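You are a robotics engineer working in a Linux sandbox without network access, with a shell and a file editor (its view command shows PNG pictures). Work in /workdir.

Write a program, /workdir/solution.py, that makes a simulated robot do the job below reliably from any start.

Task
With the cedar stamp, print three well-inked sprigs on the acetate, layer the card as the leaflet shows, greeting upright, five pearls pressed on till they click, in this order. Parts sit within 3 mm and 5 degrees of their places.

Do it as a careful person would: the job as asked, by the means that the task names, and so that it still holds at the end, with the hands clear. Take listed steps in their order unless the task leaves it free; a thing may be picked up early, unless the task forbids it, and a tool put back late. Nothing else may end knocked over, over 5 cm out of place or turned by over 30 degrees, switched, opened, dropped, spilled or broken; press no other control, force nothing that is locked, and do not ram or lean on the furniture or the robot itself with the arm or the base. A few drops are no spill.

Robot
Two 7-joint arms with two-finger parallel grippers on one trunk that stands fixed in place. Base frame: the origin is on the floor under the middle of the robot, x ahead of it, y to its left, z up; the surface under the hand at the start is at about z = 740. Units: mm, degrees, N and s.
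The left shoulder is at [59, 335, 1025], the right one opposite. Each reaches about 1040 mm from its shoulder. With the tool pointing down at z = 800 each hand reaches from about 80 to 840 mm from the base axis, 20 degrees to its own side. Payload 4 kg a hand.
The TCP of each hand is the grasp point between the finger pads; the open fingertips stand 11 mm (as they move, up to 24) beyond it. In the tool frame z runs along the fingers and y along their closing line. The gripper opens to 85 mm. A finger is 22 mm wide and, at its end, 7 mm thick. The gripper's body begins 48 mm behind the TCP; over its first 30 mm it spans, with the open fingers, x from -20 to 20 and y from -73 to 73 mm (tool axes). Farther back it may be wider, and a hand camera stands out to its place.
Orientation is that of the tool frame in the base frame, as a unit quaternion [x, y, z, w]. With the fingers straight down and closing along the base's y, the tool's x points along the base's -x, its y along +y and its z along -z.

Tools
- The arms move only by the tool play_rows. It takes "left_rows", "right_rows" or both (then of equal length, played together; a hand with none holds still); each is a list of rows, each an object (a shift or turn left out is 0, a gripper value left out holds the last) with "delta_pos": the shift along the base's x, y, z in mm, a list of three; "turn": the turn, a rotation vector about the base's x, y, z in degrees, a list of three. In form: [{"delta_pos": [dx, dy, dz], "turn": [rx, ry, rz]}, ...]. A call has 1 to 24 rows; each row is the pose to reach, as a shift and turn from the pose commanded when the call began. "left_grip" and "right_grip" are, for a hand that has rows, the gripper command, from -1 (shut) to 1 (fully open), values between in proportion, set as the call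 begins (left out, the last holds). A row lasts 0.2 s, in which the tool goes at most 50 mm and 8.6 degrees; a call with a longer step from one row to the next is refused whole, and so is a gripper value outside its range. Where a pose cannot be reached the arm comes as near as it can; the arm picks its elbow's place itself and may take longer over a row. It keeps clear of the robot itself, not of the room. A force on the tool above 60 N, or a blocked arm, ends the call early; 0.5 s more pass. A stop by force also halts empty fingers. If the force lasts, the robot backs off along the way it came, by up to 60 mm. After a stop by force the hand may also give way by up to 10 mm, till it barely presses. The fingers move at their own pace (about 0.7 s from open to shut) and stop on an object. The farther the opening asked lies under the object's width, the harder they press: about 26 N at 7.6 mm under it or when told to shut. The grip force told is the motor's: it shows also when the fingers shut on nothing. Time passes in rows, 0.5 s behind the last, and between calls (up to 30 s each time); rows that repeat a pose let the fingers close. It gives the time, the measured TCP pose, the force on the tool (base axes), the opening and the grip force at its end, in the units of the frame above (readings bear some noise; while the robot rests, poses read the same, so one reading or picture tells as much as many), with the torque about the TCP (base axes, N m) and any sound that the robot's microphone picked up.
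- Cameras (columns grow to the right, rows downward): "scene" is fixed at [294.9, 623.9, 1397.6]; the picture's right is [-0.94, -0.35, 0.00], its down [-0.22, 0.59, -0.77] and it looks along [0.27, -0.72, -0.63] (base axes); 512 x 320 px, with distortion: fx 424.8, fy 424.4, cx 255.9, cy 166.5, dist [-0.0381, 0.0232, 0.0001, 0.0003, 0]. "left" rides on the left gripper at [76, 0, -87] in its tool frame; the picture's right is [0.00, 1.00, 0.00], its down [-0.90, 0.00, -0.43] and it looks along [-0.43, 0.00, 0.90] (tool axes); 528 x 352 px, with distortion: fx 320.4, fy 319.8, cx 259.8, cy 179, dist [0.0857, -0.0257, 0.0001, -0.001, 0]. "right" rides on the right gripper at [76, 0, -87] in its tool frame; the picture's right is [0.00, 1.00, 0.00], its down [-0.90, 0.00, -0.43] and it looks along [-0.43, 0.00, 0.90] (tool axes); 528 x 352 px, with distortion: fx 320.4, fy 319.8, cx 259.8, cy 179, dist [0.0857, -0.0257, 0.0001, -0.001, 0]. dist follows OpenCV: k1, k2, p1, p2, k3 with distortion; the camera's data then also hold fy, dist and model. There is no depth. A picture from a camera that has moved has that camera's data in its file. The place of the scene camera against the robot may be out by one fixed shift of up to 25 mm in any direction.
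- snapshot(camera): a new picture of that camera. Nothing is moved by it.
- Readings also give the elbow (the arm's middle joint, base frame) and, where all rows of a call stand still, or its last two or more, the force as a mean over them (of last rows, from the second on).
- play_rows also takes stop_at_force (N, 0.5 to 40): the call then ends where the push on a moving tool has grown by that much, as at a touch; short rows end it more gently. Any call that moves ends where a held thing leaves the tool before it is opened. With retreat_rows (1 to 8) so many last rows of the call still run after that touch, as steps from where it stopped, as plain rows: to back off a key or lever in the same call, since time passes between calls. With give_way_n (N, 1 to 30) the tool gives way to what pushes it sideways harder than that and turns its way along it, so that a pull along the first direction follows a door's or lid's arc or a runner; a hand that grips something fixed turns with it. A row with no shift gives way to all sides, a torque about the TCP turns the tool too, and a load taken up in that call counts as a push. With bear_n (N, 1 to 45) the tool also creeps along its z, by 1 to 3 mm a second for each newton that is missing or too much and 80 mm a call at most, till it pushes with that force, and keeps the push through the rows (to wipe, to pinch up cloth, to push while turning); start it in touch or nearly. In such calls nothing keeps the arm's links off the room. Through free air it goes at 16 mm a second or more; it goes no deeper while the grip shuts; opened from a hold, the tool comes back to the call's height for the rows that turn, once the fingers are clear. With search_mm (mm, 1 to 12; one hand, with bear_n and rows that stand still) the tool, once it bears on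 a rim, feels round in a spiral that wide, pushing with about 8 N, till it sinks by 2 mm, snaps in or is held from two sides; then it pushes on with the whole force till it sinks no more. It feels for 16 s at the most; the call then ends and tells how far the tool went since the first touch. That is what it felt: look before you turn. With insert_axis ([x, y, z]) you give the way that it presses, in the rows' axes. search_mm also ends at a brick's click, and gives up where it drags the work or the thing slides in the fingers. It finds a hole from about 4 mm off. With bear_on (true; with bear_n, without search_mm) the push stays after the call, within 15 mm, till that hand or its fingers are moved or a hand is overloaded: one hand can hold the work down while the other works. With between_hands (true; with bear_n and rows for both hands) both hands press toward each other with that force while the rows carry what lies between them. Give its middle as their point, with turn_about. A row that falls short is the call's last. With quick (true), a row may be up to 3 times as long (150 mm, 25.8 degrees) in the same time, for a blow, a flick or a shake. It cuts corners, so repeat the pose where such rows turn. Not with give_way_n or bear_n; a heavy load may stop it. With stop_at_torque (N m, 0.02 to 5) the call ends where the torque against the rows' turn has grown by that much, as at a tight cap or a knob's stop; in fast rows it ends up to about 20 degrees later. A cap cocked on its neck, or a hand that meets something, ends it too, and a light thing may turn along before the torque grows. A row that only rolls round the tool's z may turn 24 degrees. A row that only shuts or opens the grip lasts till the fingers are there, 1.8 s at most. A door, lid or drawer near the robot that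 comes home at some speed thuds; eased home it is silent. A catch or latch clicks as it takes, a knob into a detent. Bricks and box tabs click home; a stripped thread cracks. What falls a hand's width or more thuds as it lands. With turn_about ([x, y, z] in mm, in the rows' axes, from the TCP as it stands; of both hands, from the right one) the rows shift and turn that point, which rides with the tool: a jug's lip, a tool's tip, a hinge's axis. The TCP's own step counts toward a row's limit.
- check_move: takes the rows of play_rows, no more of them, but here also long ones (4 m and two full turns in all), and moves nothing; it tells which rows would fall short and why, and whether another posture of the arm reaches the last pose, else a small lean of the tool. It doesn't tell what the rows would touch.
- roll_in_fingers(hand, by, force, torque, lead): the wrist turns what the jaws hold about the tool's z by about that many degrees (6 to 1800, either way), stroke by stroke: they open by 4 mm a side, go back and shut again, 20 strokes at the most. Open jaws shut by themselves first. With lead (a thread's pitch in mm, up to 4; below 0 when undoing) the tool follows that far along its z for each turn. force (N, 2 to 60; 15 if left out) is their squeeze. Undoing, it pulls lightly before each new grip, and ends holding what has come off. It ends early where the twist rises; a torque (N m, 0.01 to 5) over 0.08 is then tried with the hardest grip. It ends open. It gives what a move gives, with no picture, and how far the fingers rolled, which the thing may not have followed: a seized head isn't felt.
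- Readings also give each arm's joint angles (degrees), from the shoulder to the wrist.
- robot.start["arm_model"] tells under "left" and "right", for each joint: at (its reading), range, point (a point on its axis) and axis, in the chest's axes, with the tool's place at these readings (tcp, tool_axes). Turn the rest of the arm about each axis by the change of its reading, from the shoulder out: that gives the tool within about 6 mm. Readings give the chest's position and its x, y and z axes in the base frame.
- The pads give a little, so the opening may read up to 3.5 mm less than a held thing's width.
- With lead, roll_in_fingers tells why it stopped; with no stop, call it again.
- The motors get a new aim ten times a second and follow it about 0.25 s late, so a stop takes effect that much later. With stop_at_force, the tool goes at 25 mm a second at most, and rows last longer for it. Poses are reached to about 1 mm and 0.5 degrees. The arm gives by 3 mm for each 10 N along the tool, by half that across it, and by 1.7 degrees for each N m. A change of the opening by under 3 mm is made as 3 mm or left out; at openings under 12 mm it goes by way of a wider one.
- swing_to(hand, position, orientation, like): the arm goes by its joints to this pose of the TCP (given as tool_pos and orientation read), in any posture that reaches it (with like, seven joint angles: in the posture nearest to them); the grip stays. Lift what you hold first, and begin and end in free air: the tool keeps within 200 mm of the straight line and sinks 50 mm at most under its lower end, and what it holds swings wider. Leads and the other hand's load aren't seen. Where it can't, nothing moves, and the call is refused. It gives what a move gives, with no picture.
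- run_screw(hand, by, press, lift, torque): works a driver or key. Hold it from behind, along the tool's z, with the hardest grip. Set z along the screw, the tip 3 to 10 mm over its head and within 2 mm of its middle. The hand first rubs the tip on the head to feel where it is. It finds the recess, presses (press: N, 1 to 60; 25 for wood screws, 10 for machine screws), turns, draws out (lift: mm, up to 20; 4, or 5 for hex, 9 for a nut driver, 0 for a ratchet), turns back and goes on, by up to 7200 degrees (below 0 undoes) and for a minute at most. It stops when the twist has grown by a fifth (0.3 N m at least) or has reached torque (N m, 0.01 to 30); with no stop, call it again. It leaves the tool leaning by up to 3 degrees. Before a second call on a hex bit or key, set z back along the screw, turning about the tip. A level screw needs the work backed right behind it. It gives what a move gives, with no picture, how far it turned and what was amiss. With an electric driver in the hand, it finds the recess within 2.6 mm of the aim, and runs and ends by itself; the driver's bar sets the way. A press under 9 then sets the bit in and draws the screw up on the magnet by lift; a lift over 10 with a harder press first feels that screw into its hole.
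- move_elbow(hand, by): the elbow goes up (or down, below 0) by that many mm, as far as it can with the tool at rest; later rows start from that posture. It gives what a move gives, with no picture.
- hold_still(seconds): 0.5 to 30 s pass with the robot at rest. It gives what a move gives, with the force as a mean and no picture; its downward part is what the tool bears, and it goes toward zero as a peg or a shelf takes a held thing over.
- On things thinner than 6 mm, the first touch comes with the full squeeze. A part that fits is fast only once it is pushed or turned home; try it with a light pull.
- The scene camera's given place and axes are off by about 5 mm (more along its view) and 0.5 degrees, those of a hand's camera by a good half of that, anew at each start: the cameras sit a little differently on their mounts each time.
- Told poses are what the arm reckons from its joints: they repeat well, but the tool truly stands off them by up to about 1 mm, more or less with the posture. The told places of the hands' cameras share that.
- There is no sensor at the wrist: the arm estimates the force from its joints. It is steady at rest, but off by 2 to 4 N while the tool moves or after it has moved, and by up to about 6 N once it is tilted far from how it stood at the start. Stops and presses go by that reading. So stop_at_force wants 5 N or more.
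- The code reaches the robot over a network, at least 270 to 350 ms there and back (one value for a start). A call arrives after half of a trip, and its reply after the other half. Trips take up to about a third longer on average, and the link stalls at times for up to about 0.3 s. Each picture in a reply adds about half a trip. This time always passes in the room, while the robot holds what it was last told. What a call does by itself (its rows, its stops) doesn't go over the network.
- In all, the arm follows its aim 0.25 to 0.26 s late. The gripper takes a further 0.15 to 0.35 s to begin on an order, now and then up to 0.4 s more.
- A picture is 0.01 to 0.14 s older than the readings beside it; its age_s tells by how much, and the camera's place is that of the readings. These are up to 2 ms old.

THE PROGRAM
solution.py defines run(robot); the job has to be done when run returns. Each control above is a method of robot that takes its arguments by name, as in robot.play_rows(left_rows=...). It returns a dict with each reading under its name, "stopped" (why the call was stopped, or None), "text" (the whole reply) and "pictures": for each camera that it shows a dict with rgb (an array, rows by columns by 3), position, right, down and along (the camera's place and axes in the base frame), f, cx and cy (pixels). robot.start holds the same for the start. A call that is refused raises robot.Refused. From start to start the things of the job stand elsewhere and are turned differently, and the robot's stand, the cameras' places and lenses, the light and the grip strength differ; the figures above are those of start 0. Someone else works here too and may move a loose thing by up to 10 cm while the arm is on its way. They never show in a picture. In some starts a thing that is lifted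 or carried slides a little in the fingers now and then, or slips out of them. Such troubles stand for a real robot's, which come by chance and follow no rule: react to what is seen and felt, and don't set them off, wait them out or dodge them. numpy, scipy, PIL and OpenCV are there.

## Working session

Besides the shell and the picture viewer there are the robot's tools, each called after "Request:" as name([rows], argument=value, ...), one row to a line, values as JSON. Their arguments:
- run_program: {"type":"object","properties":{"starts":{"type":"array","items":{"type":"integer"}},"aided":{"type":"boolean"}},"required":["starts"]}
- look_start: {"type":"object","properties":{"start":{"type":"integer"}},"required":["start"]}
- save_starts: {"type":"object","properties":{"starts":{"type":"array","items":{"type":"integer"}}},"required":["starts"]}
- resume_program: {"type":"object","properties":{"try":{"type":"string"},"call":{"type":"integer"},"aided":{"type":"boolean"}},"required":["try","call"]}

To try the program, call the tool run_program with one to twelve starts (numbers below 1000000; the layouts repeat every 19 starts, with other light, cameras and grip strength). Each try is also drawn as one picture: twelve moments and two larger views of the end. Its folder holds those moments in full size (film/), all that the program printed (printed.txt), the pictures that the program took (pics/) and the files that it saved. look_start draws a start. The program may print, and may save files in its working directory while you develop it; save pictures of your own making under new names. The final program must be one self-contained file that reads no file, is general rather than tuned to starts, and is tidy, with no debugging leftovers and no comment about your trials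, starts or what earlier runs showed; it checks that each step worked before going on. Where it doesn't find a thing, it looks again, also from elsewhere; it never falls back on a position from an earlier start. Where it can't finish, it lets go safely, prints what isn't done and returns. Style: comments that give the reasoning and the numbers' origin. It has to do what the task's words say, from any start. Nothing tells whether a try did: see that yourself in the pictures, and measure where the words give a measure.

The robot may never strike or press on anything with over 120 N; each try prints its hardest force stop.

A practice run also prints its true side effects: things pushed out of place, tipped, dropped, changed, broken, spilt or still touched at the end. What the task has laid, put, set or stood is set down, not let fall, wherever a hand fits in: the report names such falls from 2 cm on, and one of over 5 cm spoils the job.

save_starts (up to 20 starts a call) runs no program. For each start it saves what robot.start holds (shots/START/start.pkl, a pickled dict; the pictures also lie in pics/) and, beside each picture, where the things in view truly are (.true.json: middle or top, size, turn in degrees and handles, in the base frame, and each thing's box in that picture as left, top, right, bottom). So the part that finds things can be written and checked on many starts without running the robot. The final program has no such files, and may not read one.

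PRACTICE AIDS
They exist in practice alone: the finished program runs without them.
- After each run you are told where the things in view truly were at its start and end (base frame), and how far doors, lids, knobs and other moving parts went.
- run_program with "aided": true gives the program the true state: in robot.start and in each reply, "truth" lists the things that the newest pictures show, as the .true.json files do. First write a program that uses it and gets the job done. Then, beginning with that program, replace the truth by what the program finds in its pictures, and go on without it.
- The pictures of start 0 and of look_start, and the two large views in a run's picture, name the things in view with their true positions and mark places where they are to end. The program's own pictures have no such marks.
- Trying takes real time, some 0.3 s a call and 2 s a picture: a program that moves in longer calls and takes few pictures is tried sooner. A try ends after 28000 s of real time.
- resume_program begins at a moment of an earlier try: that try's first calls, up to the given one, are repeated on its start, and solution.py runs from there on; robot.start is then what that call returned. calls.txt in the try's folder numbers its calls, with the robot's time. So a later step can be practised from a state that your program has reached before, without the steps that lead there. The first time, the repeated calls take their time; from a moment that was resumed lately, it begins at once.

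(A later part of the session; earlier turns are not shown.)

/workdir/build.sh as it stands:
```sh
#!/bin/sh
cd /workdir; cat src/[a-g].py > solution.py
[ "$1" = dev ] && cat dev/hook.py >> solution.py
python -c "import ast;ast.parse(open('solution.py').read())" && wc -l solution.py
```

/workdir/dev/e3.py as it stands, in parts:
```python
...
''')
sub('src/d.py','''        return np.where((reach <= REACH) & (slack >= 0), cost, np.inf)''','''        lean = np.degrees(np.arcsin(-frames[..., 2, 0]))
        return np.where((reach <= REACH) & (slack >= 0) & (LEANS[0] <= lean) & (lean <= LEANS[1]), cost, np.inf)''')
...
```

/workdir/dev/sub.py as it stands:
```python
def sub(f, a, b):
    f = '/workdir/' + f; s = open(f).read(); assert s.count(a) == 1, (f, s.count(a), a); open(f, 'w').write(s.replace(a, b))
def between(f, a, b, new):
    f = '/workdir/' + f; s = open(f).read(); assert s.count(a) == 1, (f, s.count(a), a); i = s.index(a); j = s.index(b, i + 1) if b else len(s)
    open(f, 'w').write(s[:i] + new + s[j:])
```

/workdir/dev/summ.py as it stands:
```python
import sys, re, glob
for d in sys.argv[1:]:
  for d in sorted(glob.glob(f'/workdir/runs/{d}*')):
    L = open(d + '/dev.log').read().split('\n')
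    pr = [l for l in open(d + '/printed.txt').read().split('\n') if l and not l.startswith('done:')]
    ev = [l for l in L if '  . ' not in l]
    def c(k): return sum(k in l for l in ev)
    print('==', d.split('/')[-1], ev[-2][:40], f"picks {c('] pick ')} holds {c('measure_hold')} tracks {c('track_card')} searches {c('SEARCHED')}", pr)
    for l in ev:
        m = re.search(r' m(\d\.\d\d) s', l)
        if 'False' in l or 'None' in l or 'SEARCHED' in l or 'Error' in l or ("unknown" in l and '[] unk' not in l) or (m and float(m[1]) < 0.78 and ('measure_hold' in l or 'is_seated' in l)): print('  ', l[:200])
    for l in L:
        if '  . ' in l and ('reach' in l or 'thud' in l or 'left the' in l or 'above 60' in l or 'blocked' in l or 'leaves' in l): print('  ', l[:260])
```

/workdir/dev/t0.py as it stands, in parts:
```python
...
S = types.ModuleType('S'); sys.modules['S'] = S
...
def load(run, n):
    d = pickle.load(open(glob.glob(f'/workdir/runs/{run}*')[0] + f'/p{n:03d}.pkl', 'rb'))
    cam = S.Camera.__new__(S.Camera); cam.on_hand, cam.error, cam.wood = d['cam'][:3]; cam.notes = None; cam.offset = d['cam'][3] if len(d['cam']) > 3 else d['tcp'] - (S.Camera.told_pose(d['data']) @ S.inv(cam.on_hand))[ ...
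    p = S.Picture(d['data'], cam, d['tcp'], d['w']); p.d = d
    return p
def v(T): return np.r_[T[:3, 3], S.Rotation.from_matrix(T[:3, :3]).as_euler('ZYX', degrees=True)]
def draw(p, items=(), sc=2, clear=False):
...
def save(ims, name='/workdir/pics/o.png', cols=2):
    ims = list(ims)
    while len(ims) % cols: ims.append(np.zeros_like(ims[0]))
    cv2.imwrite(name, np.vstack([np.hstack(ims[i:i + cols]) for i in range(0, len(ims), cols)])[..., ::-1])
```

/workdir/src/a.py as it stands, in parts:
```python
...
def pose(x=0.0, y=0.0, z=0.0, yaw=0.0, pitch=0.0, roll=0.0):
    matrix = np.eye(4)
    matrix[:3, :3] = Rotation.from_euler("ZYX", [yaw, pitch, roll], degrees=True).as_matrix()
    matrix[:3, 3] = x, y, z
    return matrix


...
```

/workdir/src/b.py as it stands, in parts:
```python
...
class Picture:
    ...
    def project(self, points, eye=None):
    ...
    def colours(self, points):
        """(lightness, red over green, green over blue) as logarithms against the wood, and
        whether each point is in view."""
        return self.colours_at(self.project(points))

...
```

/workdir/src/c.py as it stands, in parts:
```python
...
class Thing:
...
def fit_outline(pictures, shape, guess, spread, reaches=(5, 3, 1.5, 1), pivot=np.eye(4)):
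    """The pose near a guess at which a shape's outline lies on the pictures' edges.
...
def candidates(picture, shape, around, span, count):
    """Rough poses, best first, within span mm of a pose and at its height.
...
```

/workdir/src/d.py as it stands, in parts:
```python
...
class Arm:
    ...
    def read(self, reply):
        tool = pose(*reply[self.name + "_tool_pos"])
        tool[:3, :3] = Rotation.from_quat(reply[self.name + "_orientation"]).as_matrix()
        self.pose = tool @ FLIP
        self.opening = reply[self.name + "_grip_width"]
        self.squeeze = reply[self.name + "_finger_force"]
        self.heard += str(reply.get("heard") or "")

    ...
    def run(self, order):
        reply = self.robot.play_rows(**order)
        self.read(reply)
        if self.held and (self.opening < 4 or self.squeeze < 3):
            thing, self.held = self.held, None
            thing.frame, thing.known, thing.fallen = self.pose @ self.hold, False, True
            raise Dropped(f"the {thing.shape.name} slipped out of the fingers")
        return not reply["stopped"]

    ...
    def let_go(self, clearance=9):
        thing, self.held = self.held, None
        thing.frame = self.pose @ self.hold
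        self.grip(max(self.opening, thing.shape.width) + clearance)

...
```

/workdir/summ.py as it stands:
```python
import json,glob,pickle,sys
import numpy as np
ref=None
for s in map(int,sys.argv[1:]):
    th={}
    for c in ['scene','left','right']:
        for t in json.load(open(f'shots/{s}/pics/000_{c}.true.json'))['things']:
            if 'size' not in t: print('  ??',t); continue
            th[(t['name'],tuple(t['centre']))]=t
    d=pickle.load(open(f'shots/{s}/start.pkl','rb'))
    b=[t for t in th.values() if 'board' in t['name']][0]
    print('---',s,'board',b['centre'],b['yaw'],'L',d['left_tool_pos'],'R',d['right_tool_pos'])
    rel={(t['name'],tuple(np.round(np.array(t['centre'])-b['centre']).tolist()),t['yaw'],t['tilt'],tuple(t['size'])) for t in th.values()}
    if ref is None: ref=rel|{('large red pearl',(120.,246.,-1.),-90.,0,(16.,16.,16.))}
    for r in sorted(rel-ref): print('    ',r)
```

View /workdir/pics/o.png

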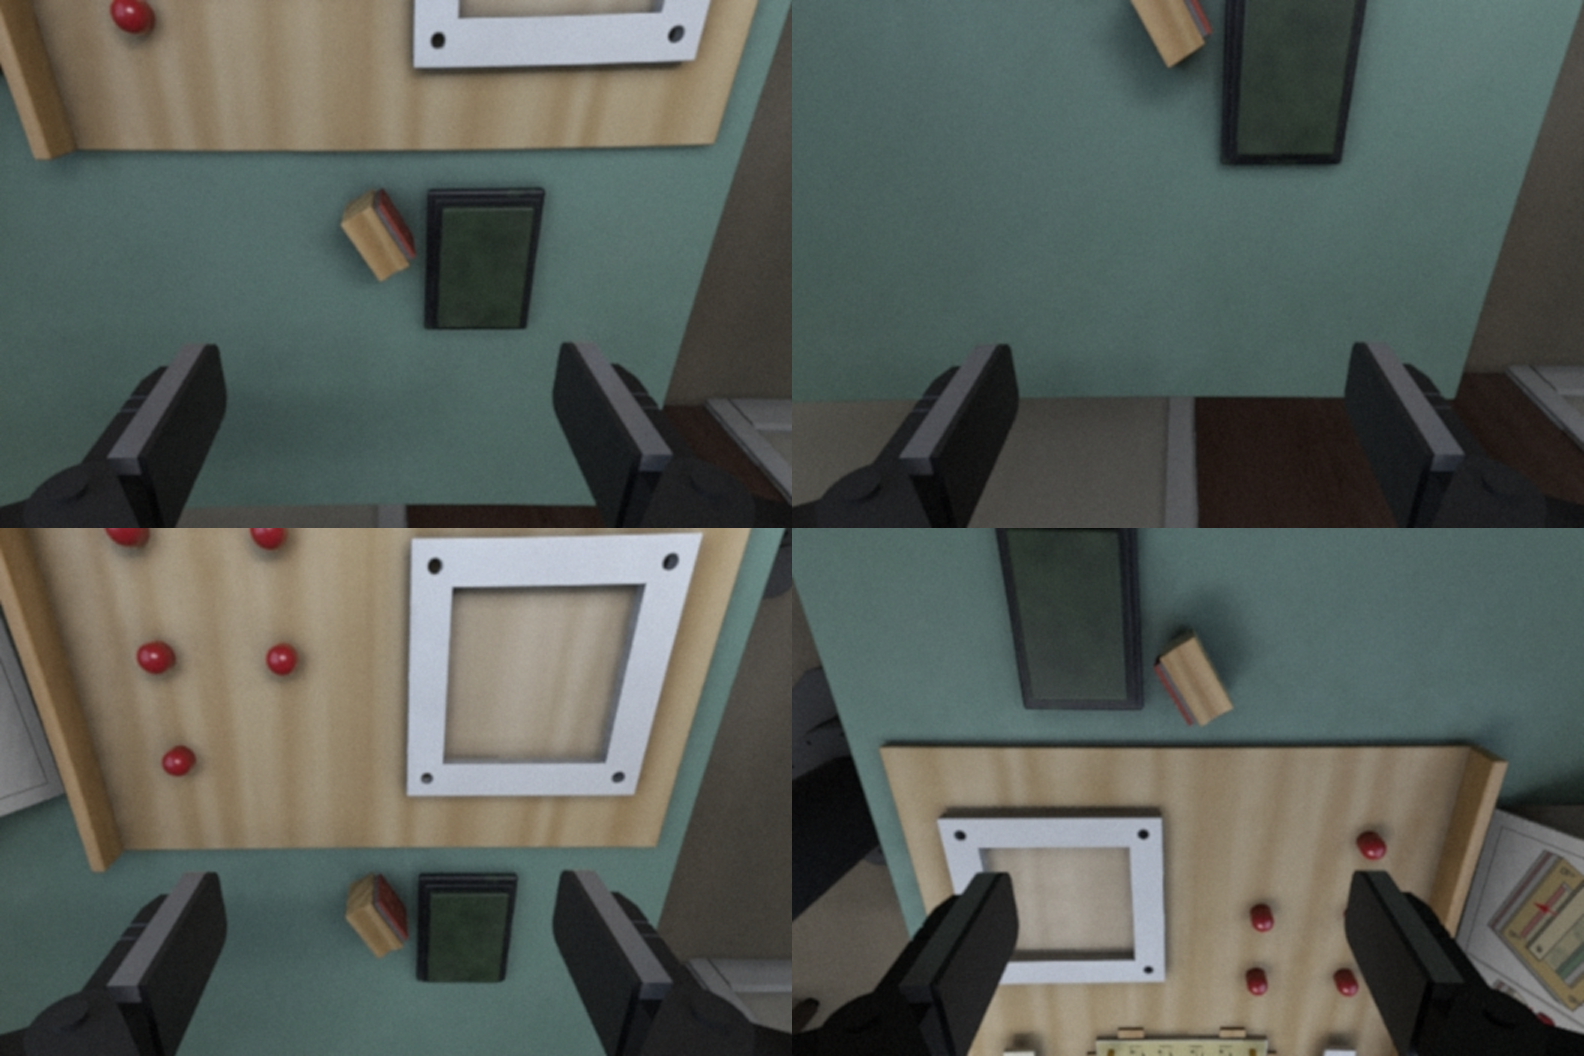

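```bash
cd /workdir/dev && cat > e1.py <<'E'
from sub import *
sub('src/d.py', '''        if self.held and (self.opening < 4 or self.squeeze < 3):
            thing, self.held = self.held, None
            thing.frame, thing.known, thing.fallen = self.pose @ self.hold, False, True
            raise''', '''        if self.held and self.squeeze < 3:  # sliding or falling? The fingers need a second to tell.
            self.read(self.robot.hold_still(seconds=1))
        if self.held and (self.opening < 4 or self.squeeze < 3):
            thing = self.held
            thing.known, thing.fallen = False, True
            self.let_go()
            raise''')
E
python e1.py && cd .. && ./build.sh dev
```

```text
1536 solution.py
```

Request:
run_program(starts=[12,13,14,15,16,17], aided=true)

```text
start 12: the program ran to its end; ended at 832 s after 440 calls; force stops 0; side effects: none; picture: runs/026_start12/film.png
truly, at the start (base frame, mm): cedar stamp middle [670.0, 265.0, 758.0], turned -90.0 degrees; framed acetate window middle [540.0, 210.0, 750.0], turned -90.0 degrees; red ribbon band middle [660.0, -190.0, 757.0], turned -90.0 degrees; green spacer band middle [738.0, -190.0, 757.0], turned -90.0 degrees; gold card frame middle [540.0, -190.0, 757.0], turned -90.0 degrees; cream greeting band middle [495.0, 10.0, 757.0], turned -90.0 degrees; white holly band middle [690.0, -90.0, 752.0], turned -1.0 degrees; large red pearl middle [740.0, 140.0, 754.0], turned -90.0 degrees; large red pearl middle [675.0, 140.0, 754.0], turned -90.0 degrees; large red pearl middle [740.0, 198.0, 754.0], turned -90.0 degrees; large red pearl middle [806.0, 350.0, 748.0], turned 162.0 degrees; large red pearl middle [740.0, 256.0, 754.0], turned -90.0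 degrees; green ink pad middle [565.0, 390.0, 748.0], turned -90.0 degrees; music paper card back middle [620.0, 10.0, 764.0], turned -90.0 degrees; card project board middle [620.0, 10.0, 755.0], turned -90.0 degrees
truly, at the end (base frame, mm): cedar stamp middle [670.0, 265.0, 758.0], turned -90.0 degrees; framed acetate window middle [622.0, 9.0, 760.0], turned -90.0 degrees; red ribbon band middle [575.0, 9.0, 753.0], turned -90.0 degrees; green spacer band middle [674.0, 9.0, 753.0], turned -90.0 degrees; gold card frame middle [621.0, 10.0, 767.0], turned -90.0 degrees; cream greeting band middle [566.0, 9.0, 771.0], turned -90.0 degrees; white holly band middle [677.0, 9.0, 775.0], turned -90.0 degrees; large red pearl middle [565.0, 66.0, 782.0], turned -119.0 degrees; large red pearl middle [677.0, 9.0, 781.0], turned 45.0 degrees; large red pearl middle [565.0, -46.0, 782.0], turned 90.0 degrees; large red pearl middle [806.0, 350.0, 748.0], turned 162.0 degrees; large red pearl middle [677.0, 65.0, 782.0], turned 119.0 degrees; red napkin middle [564.0, -445.0, 757.0], its own corners [[629.0, -348.0, 745.0], [587.0, -414.0, 740.0], [487.0, -540.0, 741.0], [609.0, -433.0, 778.0]], 28% lying open; green ink pad middle [563.0, 389.0, 748.0], turned -90.0 degrees; folded cream t-shirt middle [773.0, -443.0, 771.0], turned -89.0 degrees; folded cream t-shirt middle [766.0, -438.0, 750.0], turned -91.0 degrees
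done: the sprigs
done: the green band
done: the red band
done: the acetate window
done: the gold frame
done: the holly band
done: the greeting band
the pearl is nowhere to be seen
1 of the pearls are not on; not done: the pearls

start 13: the program ran to its end; ended at 768 s after 404 calls; force stops 0; side effects: none; picture: runs/026_start13/film.png
truly, at the start (base frame, mm): cedar stamp middle [670.0, 215.0, 758.0], turned -90.0 degrees; framed acetate window middle [540.0, 160.0, 750.0], turned -90.0 degrees; red ribbon band middle [660.0, -240.0, 757.0], turned -90.0 degrees; green spacer band middle [738.0, -240.0, 757.0], turned -90.0 degrees; gold card frame middle [540.0, -240.0, 757.0], turned -90.0 degrees; cream greeting band middle [495.0, -40.0, 757.0], turned -90.0 degrees; white holly band middle [742.0, -40.0, 761.0], turned -90.0 degrees; large red pearl middle [740.0, 90.0, 754.0], turned -90.0 degrees; large red pearl middle [675.0, 90.0, 754.0], turned -90.0 degrees; large red pearl middle [740.0, 148.0, 754.0], turned -90.0 degrees; large red pearl middle [675.0, 148.0, 754.0], turned -90.0 degrees; large red pearl middle [703.0, 302.0, 748.0], turned 35.0 degrees; music paper card back middle [620.0, -40.0, 764.0], turned -90.0 degrees; card project board middle [620.0, -40.0, 755.0], turned -90.0 degrees; green ink pad middle [565.0, 340.0, 748.0], turned -90.0 degrees; card leaflet middle [918.0, -32.0, 873.0], turned -92.0 degrees
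truly, at the end (base frame, mm): cedar stamp middle [670.0, 215.0, 758.0], turned -90.0 degrees; framed acetate window middle [622.0, -41.0, 760.0], turned -90.0 degrees; red ribbon band middle [574.0, -42.0, 753.0], turned -90.0 degrees; green spacer band middle [673.0, -41.0, 753.0], turned -90.0 degrees; gold card frame middle [621.0, -41.0, 767.0], turned -90.0 degrees; cream greeting band middle [566.0, -41.0, 771.0], turned -90.0 degrees; white holly band middle [678.0, -41.0, 775.0], turned -90.0 degrees; large red pearl middle [565.0, 15.0, 782.0], turned -119.0 degrees; large red pearl middle [565.0, -97.0, 782.0], turned -29.0 degrees; large red pearl middle [677.0, 15.0, 782.0], turned 170.0 degrees; red napkin middle [564.0, -495.0, 757.0], its own corners [[629.0, -398.0, 745.0], [587.0, -464.0, 740.0], [487.0, -590.0, 741.0], [609.0, -483.0, 778.0]], 28% lying open; green ink pad middle [564.0, 340.0, 748.0], turned -90.0 degrees; folded cream t-shirt middle [773.0, -493.0, 771.0], turned -89.0 degrees; folded cream t-shirt middle [766.0, -488.0, 750.0], turned -91.0 degrees
done: the sprigs
done: the green band
done: the red band
done: the acetate window
done: the gold frame
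done: the holly band
done: the greeting band
done: the pearls

start 14: the program ran to its end; ended at 768 s after 419 calls; force stops 0; side effects: none; picture: runs/026_start14/film.png
truly, at the start (base frame, mm): cedar stamp middle [670.0, 315.0, 758.0], turned -90.0 degrees; framed acetate window middle [540.0, 260.0, 750.0], turned -90.0 degrees; red ribbon band middle [660.0, -140.0, 757.0], turned -90.0 degrees; green spacer band middle [738.0, -140.0, 757.0], turned -90.0 degrees; gold card frame middle [540.0, -140.0, 757.0], turned -90.0 degrees; cream greeting band middle [495.0, 60.0, 757.0], turned -90.0 degrees; white holly band middle [742.0, 60.0, 761.0], turned -90.0 degrees; large red pearl middle [740.0, 190.0, 754.0], turned -90.0 degrees; large red pearl middle [675.0, 190.0, 754.0], turned -90.0 degrees; large red pearl middle [740.0, 248.0, 754.0], turned -90.0 degrees; large red pearl middle [675.0, 248.0, 754.0], turned -90.0 degrees; large red pearl middle [740.0, 306.0, 754.0], turned -90.0 degrees; green ink pad middle [565.0, 440.0, 748.0], turned -90.0 degrees; music paper card back middle [620.0, 60.0, 764.0], turned -90.0 degrees; card project board middle [620.0, 60.0, 755.0], turned -90.0 degrees; red napkin middle [564.0, -395.0, 757.0], its own corners [[630.0, -298.0, 745.0], [587.0, -364.0, 740.0], [487.0, -490.0, 741.0], [609.0, -383.0, 778.0]], 28% lying open
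truly, at the end (base frame, mm): cedar stamp middle [670.0, 313.0, 758.0], turned -90.0 degrees; framed acetate window middle [621.0, 60.0, 760.0], turned -90.0 degrees; red ribbon band middle [576.0, 59.0, 753.0], turned -90.0 degrees; green spacer band middle [674.0, 59.0, 753.0], turned -90.0 degrees; gold card frame middle [621.0, 60.0, 767.0], turned -90.0 degrees; cream greeting band middle [566.0, 60.0, 771.0], turned -90.0 degrees; white holly band middle [678.0, 60.0, 775.0], turned -90.0 degrees; large red pearl middle [565.0, 116.0, 782.0], turned 15.0 degrees; large red pearl middle [565.0, 4.0, 782.0], turned -74.0 degrees; large red pearl middle [677.0, 116.0, 782.0], turned -151.0 degrees; red napkin middle [564.0, -395.0, 757.0], its own corners [[630.0, -298.0, 745.0], [587.0, -364.0, 740.0], [487.0, -490.0, 741.0], [609.0, -383.0, 778.0]], 28% lying open; green ink pad middle [565.0, 442.0, 748.0], turned -91.0 degrees; folded cream t-shirt middle [773.0, -393.0, 771.0], turned -89.0 degrees; folded cream t-shirt middle [767.0, -388.0, 750.0], turned -91.0 degrees
done: the sprigs
done: the green band
done: the red band
done: the acetate window
done: the gold frame
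done: the holly band
done: the greeting band
done: the pearls

start 15: the program ran to its end; ended at 787 s after 440 calls; force stops 0; side effects: none; picture: runs/026_start15/film.png
truly, at the start (base frame, mm): cedar stamp middle [670.0, 215.0, 758.0], turned -90.0 degrees; framed acetate window middle [540.0, 160.0, 750.0], turned -90.0 degrees; red ribbon band middle [660.0, -240.0, 757.0], turned -90.0 degrees; green spacer band middle [738.0, -240.0, 757.0], turned -90.0 degrees; gold card frame middle [540.0, -240.0, 757.0], turned -90.0 degrees; cream greeting band middle [495.0, -40.0, 757.0], turned -90.0 degrees; white holly band middle [730.0, -2.0, 761.0], turned -98.0 degrees; large red pearl middle [740.0, 90.0, 754.0], turned -90.0 degrees; large red pearl middle [675.0, 90.0, 754.0], turned -90.0 degrees; large red pearl middle [740.0, 148.0, 754.0], turned -90.0 degrees; large red pearl middle [675.0, 148.0, 754.0], turned -90.0 degrees; large red pearl middle [740.0, 206.0, 754.0], turned -90.0 degrees; green ink pad middle [565.0, 340.0, 748.0], turned -90.0 degrees; music paper card back middle [620.0, -40.0, 764.0], turned -90.0 degrees; card project board middle [620.0, -40.0, 755.0], turned -90.0 degrees; card leaflet middle [918.0, -17.0, 873.0], turned -89.0 degrees
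truly, at the end (base frame, mm): cedar stamp middle [670.0, 214.0, 758.0], turned -90.0 degrees; framed acetate window middle [621.0, -41.0, 760.0], turned -90.0 degrees; red ribbon band middle [574.0, -41.0, 753.0], turned -90.0 degrees; green spacer band middle [674.0, -41.0, 753.0], turned -90.0 degrees; gold card frame middle [621.0, -42.0, 767.0], turned -90.0 degrees; cream greeting band middle [566.0, -41.0, 771.0], turned -90.0 degrees; white holly band middle [678.0, -42.0, 775.0], turned -90.0 degrees; large red pearl middle [565.0, 15.0, 782.0], turned -119.0 degrees; large red pearl middle [677.0, -97.0, 782.0], turned -14.0 degrees; large red pearl middle [565.0, -97.0, 782.0], turned -29.0 degrees; large red pearl middle [678.0, -42.0, 781.0], turned 60.0 degrees; large red pearl middle [677.0, 15.0, 782.0], turned -75.0 degrees; red napkin middle [564.0, -495.0, 757.0], its own corners [[629.0, -398.0, 745.0], [587.0, -464.0, 740.0], [487.0, -590.0, 741.0], [609.0, -483.0, 778.0]], 28% lying open; green ink pad middle [565.0, 340.0, 748.0], turned -91.0 degrees; folded cream t-shirt middle [773.0, -493.0, 771.0], turned -89.0 degrees; folded cream t-shirt middle [766.0, -488.0, 750.0], turned -91.0 degrees
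done: the sprigs
done: the green band
done: the red band
done: the acetate window
done: the gold frame
done: the holly band
done: the greeting band
done: the pearls

start 16: the program ran to its end; ended at 748 s after 402 calls; force stops 0; side effects: none; picture: runs/026_start16/film.png
truly, at the start (base frame, mm): cedar stamp middle [670.0, 215.0, 758.0], turned -90.0 degrees; framed acetate window middle [540.0, 160.0, 750.0], turned -90.0 degrees; red ribbon band middle [660.0, -240.0, 757.0], turned -90.0 degrees; green spacer band middle [738.0, -240.0, 757.0], turned -90.0 degrees; gold card frame middle [540.0, -240.0, 757.0], turned -90.0 degrees; cream greeting band middle [495.0, -40.0, 757.0], turned -90.0 degrees; white holly band middle [742.0, -40.0, 761.0], turned -90.0 degrees; large red pearl middle [740.0, 90.0, 754.0], turned -90.0 degrees; large red pearl middle [675.0, 90.0, 754.0], turned -90.0 degrees; large red pearl middle [740.0, 148.0, 754.0], turned -90.0 degrees; large red pearl middle [675.0, 148.0, 754.0], turned -90.0 degrees; large red pearl middle [740.0, 206.0, 754.0], turned -90.0 degrees; green ink pad middle [565.0, 340.0, 748.0], turned -90.0 degrees; music paper card back middle [620.0, -40.0, 764.0], turned -90.0 degrees; card project board middle [620.0, -40.0, 755.0], turned -90.0 degrees
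truly, at the end (base frame, mm): cedar stamp middle [670.0, 215.0, 758.0], turned -90.0 degrees; framed acetate window middle [622.0, -40.0, 760.0], turned -90.0 degrees; red ribbon band middle [575.0, -41.0, 753.0], turned -90.0 degrees; green spacer band middle [674.0, -41.0, 753.0], turned -91.0 degrees; gold card frame middle [621.0, -41.0, 767.0], turned -90.0 degrees; cream greeting band middle [566.0, -40.0, 771.0], turned -90.0 degrees; white holly band middle [678.0, -41.0, 775.0], turned -90.0 degrees; large red pearl middle [566.0, 16.0, 782.0], turned -105.0 degrees; large red pearl middle [677.0, -96.0, 782.0], turned 0.0 degrees; large red pearl middle [565.0, -96.0, 782.0], turned -29.0 degrees; large red pearl middle [678.0, -41.0, 781.0], turned 30.0 degrees; large red pearl middle [678.0, 16.0, 782.0], turned -74.0 degrees; red napkin middle [564.0, -495.0, 757.0], its own corners [[629.0, -398.0, 745.0], [587.0, -464.0, 740.0], [487.0, -590.0, 741.0], [609.0, -483.0, 778.0]], 28% lying open; folded cream t-shirt middle [773.0, -493.0, 771.0], turned -89.0 degrees; folded cream t-shirt middle [766.0, -488.0, 750.0], turned -91.0 degrees
done: the sprigs
done: the green band
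done: the red band
done: the acetate window
done: the gold frame
done: the holly band
done: the greeting band
done: the pearls

start 17: the program ran to its end; ended at 770 s after 416 calls; force stops 0; side effects: none; picture: runs/026_start17/film.png
truly, at the start (base frame, mm): cedar stamp middle [670.0, 165.0, 758.0], turned -90.0 degrees; framed acetate window middle [540.0, 110.0, 750.0], turned -90.0 degrees; red ribbon band middle [660.0, -290.0, 757.0], turned -90.0 degrees; green spacer band middle [738.0, -290.0, 757.0], turned -90.0 degrees; gold card frame middle [540.0, -290.0, 757.0], turned -90.0 degrees; cream greeting band middle [495.0, -90.0, 757.0], turned -90.0 degrees; white holly band middle [742.0, -90.0, 761.0], turned -90.0 degrees; large red pearl middle [740.0, 40.0, 754.0], turned -90.0 degrees; large red pearl middle [675.0, 40.0, 754.0], turned -90.0 degrees; large red pearl middle [740.0, 98.0, 754.0], turned -90.0 degrees; large red pearl middle [675.0, 98.0, 754.0], turned -90.0 degrees; large red pearl middle [699.0, 289.0, 748.0], turned -104.0 degrees; green ink pad middle [565.0, 290.0, 748.0], turned -90.0 degrees; music paper card back middle [620.0, -90.0, 764.0], turned -90.0 degrees; card project board middle [620.0, -90.0, 755.0], turned -90.0 degrees
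truly, at the end (base frame, mm): cedar stamp middle [670.0, 164.0, 758.0], turned -90.0 degrees; framed acetate window middle [622.0, -91.0, 760.0], turned -90.0 degrees; red ribbon band middle [574.0, -91.0, 753.0], turned -90.0 degrees; green spacer band middle [674.0, -91.0, 753.0], turned -90.0 degrees; gold card frame middle [621.0, -91.0, 767.0], turned -90.0 degrees; cream greeting band middle [566.0, -90.0, 771.0], turned -90.0 degrees; white holly band middle [677.0, -91.0, 775.0], turned -90.0 degrees; large red pearl middle [565.0, -35.0, 782.0], turned -106.0 degrees; large red pearl middle [677.0, -147.0, 782.0], turned -16.0 degrees; large red pearl middle [565.0, -147.0, 782.0], turned -75.0 degrees; large red pearl middle [677.0, -91.0, 781.0], turned 0.0 degrees; large red pearl middle [677.0, -35.0, 782.0], turned -164.0 degrees; red napkin middle [564.0, -545.0, 757.0], its own corners [[630.0, -447.0, 745.0], [587.0, -514.0, 740.0], [488.0, -640.0, 741.0], [609.0, -533.0, 778.0]], 28% lying open; green ink pad middle [567.0, 290.0, 748.0], turned -90.0 degrees; folded cream t-shirt middle [773.0, -543.0, 771.0], turned -89.0 degrees; folded cream t-shirt middle [767.0, -537.0, 750.0], turned -91.0 degrees
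done: the sprigs
done: the green band
done: the red band
done: the acetate window
done: the gold frame
done: the holly band
done: the greeting band
done: the pearls
```

```bash
cd /workdir && python dev/summ.py 026; grep -n "get_bearings\|spot pearl" runs/026_start12/dev.log | head -8 | cut -c1-200; grep -v "  \. " runs/026_start12/dev.log | tail -24 | cut -c1-200
```

```text
== 026_start12 [440 t832] END cpu 49.493502355 picks 11 holds 22 tracks 16 searches 1 ['the pearl is nowhere to be seen', '1 of the pearls are not on; not done: the pearls']
   [37 t94] get_bearings ['greeting band'] unknown
   [293 t554] search SEARCHED greeting band
   [322 t597] spot pearl False [ 610.45 -420.8   756.11    0.      0.01    0.  ] m0.40 s1.00 TRUE [675.0, 140.0, 754.0] y0.0 t0 z[746.0, 762.0]
== 026_start13 [404 t768] END cpu 31.653543233 picks 12 holds 23 tracks 17 searches 1 []
   [37 t85] get_bearings ['greeting band'] unknown
   [162 t334] measure_hold green band True [ -0.14   0.13 -17.67  90.19  -0.49   0.25] m0.77 s0.75 n148 at [672.95 -39.56 796.66   0.53] TRUE [673.0, -40.0, 794.0] y0.0 t0 z[792.0, 797.0]
   [283 t526] search SEARCHED greeting band
== 026_start14 [419 t768] END cpu 29.325850052 picks 12 holds 24 tracks 18 searches 0 []
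== 026_start15 [440 t787] END cpu 32.383390424 picks 12 holds 24 tracks 18 searches 1 []
   [50 t109] get_bearings ['greeting band'] unknown
   [312 t556] search SEARCHED greeting band
== 026_start16 [402 t748] END cpu 31.596658007 picks 12 holds 23 tracks 17 searches 1 []
   [37 t83] get_bearings ['greeting band'] unknown
   [286 t520] search SEARCHED greeting band
== 026_start17 [416 t770] END cpu 34.009135217 picks 12 holds 24 tracks 18 searches 0 []
46:[37 t94] spot pearl True [675.68 140.65 762.09   0.    -0.01   0.  ] m0.55 s0.46 TRUE [675.0, 140.0, 754.0] y0.0 t0 z[746.0, 762.0]
47:[37 t94] spot pearl True [740.3  140.85 762.1   -0.     0.     0.  ] m0.55 s0.46 TRUE [740.0, 140.0, 754.0] y0.0 t0 z[746.0, 762.0]
48:[37 t94] spot pearl True [740.21 198.81 762.1    0.     0.    -0.  ] m0.55 s0.46 TRUE [740.0, 198.0, 754.0] y0.0 t0 z[746.0, 762.0]
49:[37 t94] spot pearl True [740.12 256.88 762.1    0.     0.     0.  ] m0.55 s0.46 TRUE [740.0, 256.0, 754.0] y0.0 t0 z[746.0, 762.0]
50:[37 t94] spot pearl True [ 610.45 -420.8   756.11    0.      0.01    0.  ] m0.78 s0.77 TRUE [675.0, 140.0, 754.0] y0.0 t0 z[746.0, 762.0]
51:[37 t94] get_bearings ['greeting band'] unknown
434:[322 t597] spot pearl False [ 610.45 -420.8   756.11    0.      0.01    0.  ] m0.40 s1.00 TRUE [675.0, 140.0, 754.0] y0.0 t0 z[746.0, 762.0]
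480:[367 t684] spot pearl True [675.5  140.29 762.07   0.    -0.     0.  ] m1.00 s1.00 TRUE [675.0, 140.0, 754.0] y0.0 t0 z[746.0, 762.0]
[392 t738] pick pearl left hold [  0.07   0.35 -10.05 164.71   0.05   0.34] sq 23.8
[395 t745] look 83 left
[395 t745] measure_hold pearl True [  0.66   0.08 -10.   164.71   0.04   0.33] m1.00 s0.38 n314 at [ 677.49   66.39  810.45 -149.71] TRUE [677.0, 66.0, 803.0] y210.0 t1 z[795.0, 811.0]
[395 t745] track_card True [621.57   9.81 750.77   0.17   0.    -0.01] m0.45 s0.24 TRUE [621.0, 10.0, 764.0] y0.0 t0 z[746.0, 782.0]
[401 t760] press_pearl => True
[405 t764] look 84 left
[405 t764] spot pearl True [740.74 198.12 762.08  -0.     0.    -0.  ] m1.00 s1.00 TRUE [741.0, 198.0, 754.0] y0.0 t0 z[746.0, 762.0]
[407 t767] look 85 left
[407 t767] look_closer pearl True [740.75 197.96 762.06   0.     0.     0.  ] m1.00 s1.00 TRUE [741.0, 198.0, 754.0] y0.0 t0 z[746.0, 762.0]
[411 t775] pick pearl left hold [  1.55   0.3  -11.48 -44.88   2.82  -2.78] sq 23.6
[415 t783] look 86 left
[415 t783] measure_hold pearl True [  2.05   0.02 -11.42 -44.89   2.85  -2.75] m1.00 s0.42 n317 at [ 565.28  -46.43  809.1  -179.95] TRUE [566.0, -46.0, 802.0] y180.0 t4 z[793.0, 811.0]
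[415 t783] track_card True [621.15   9.99 750.84  -0.04  -0.     0.  ] m0.41 s0.20 TRUE [621.0, 10.0, 764.0] y0.0 t0 z[746.0, 782.0]
[421 t797] press_pearl => True
[425 t802] look 87 left
[425 t802] spot pearl True [740.6  140.04 762.08   0.    -0.    -0.  ] m0.98 s1.00 TRUE [741.0, 140.0, 754.0] y0.0 t0 z[746.0, 762.0]
[427 t804] look 88 left
[427 t804] look_closer pearl True [740.57 139.88 762.05   0.     0.     0.  ] m0.98 s1.00 TRUE [741.0, 140.0, 754.0] y0.0 t0 z[746.0, 762.0]
[431 t812] pick pearl left hold [  -0.55   -0.23  -11.72 -164.68    3.8     0.97] sq 24.1
[434 t816] look 89 left
[434 t816] measure_hold pearl True [  -0.22   -0.03  -11.64 -164.68    3.8     0.98] m1.00 s0.38 n320 at [564.96  66.35 810.15 -29.85] TRUE [565.0, 66.0, 803.0] y-30.0 t1 z[795.0, 811.0]
[434 t816] track_card True [621.83  10.18 750.68   0.32   0.    -0.01] m0.41 s0.23 TRUE [621.0, 10.0, 764.0] y0.0 t0 z[746.0, 782.0]
[437 t826] press_pearl => True
[440 t832] END cpu 49.493502355
```

View /workdir/runs/026_start12/film.png

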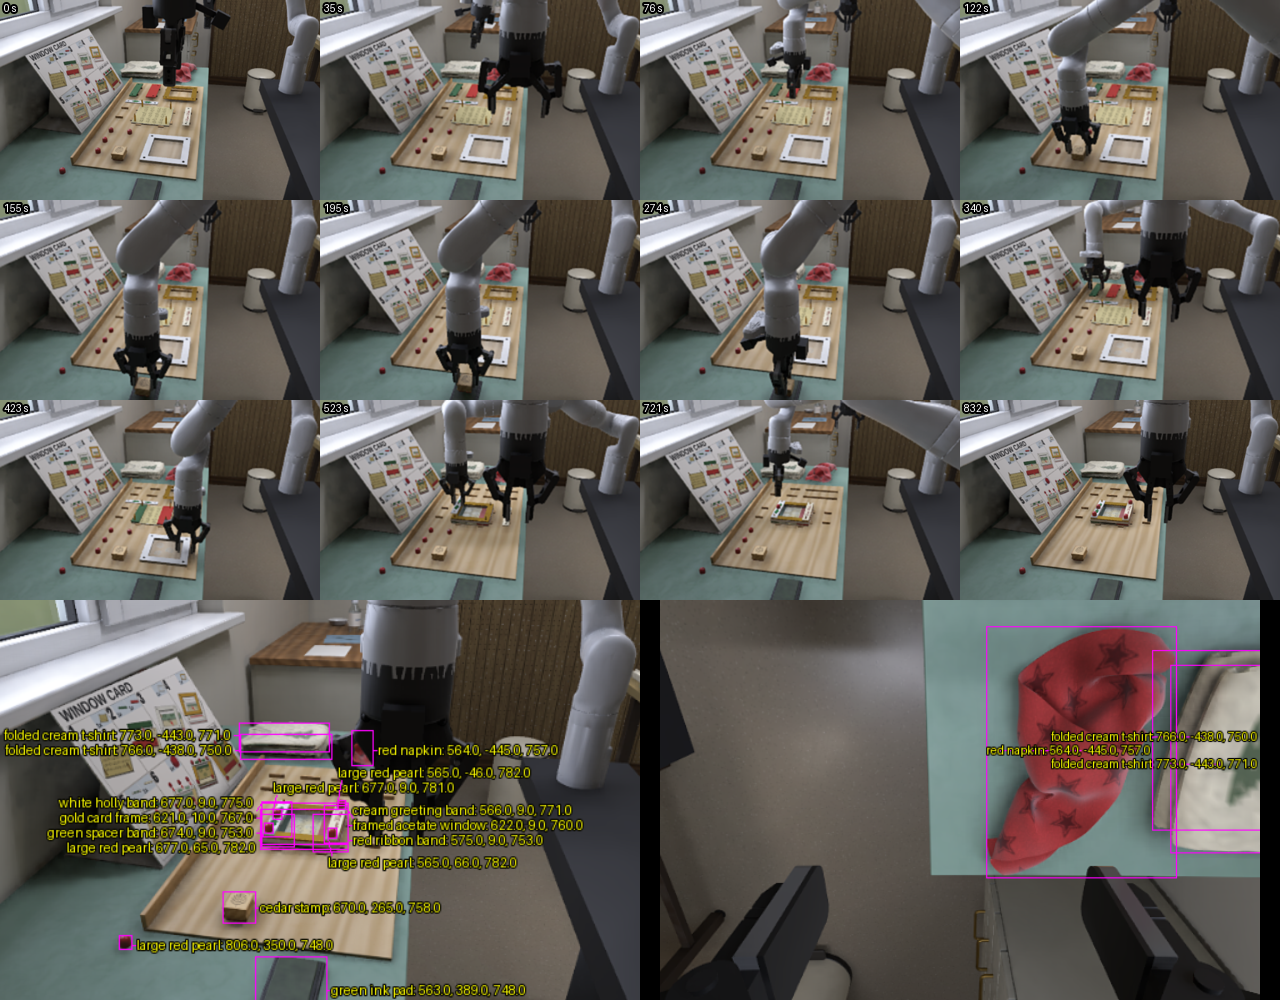

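```bash
cd /workdir/dev && cat > t1.py <<'E'
from t0 import *
ims=[]
for n in list(range(1,5))+list(range(60,82)):
    p=load('026_start12',n)
    if p.camera.wood is None: p.camera.wood=load('026_start12',20 if p.d['arm']=='left' else 5).camera.wood
    px=p.project(np.array([[806,350,748.]]))[0]
    if 0<px[0]<528 and 0<px[1]<352:
        th=S.Thing(S.PEARL,S.pose(620,0,750))
        c=S.candidates(p,S.PEARL,S.pose(620,0,750),650,12)
        print(n,v(p.hand),px,[(round(s,2),T[:2,3]) for s,T in c])
        f=S.fit_outline([p],S.PEARL,S.pose(806,350,756),[5,5,.3,.1,.1,.1],(4,2.5,1.5,1)); print('   ',v(f.frame),f.match,f.seen, p.colours(np.array([[[806,350,748.]]]))[0])
        ims.append(draw(p,[(S.PEARL,f.frame,(0,255,0))],1.5))
save(ims[:4])
E
python t1.py
```

```text
1 [618.83 201.33 981.09  89.96   0.2   -0.02] [100.61 236.04] [(1.0, array([737., 201.])), (0.99, array([737., 259.])), (0.99, array([736., 142.])), (0.98, array([672., 142.])), (0.39, array([797., 346.]))]
    [803.95 347.94 755.99  -0.    -0.    -0.  ] 0.5769230769230769 0.5416666666666666 [[[-0.59  0.62 -0.29]]]
65 [619.45 120.34 925.73  90.12  -0.28  -0.09] [ 97.32 322.09] [(0.99, array([676., 141.])), (0.99, array([742., 142.])), (0.98, array([742., 200.])), (0.59, array([583.,  43.]))]
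    [806. 350. 756.   0.   0.   0.] 0.0 0.0 [[[-1.25 -0.13 -0.28]]]
66 [620.51 229.56 924.55  90.     0.23  -0.23] [ 75.98 245.95] [(0.99, array([742., 199.])), (0.99, array([742., 257.])), (0.94, array([804., 349.])), (0.73, array([677., 141.])), (0.67, array([741., 142.]))]
    [806.33 351.69 756.     0.     0.     0.  ] 1.0 1.0 [[[-0.75  0.63 -0.28]]]
67 [620.34 339.87 925.38  89.8   -0.24  -0.14] [ 43.13 138.22] [(0.97, array([805., 351.])), (0.92, array([743., 257.]))]
    [806.62 351.77 756.    -0.     0.     0.  ] 1.0 1.0 [[[-0.35  0.51 -0.29]]]
76 [620.63 341.29 925.27 -90.06   0.29  -0.15] [492.67 117.33] [(0.97, array([742., 255.])), (0.96, array([804., 352.])), (0.91, array([676., 139.])), (0.87, array([742., 138.])), (0.38, array([587.,  73.])), (0.32, array([564.,  73.]))]
    [806.1  351.36 755.99  -0.     0.     0.  ] 1.0 1.0 [[[-0.55  0.64 -0.29]]]
77 [619.76 450.68 925.47 -90.04   0.29  -0.14] [457.48 229.68] [(0.95, array([804., 354.])), (0.86, array([742., 197.])), (0.84, array([742., 255.]))]
    [806.63 351.88 756.     0.    -0.     0.  ] 0.9791666666666666 1.0 [[[-0.68  0.77 -0.31]]]
81 [ 740.43  257.37  827.35 -165.27    0.08   -0.4 ] [103.92   1.25] [(0.99, array([738., 255.])), (0.98, array([739., 196.])), (0.92, array([740., 138.])), (0.46, array([805., 349.]))]
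    [806.35 351.08 756.01  -0.    -0.01   0.  ] 0.9090909090909091 0.4583333333333333 [[[-0.65  0.54 -0.32]]]
```

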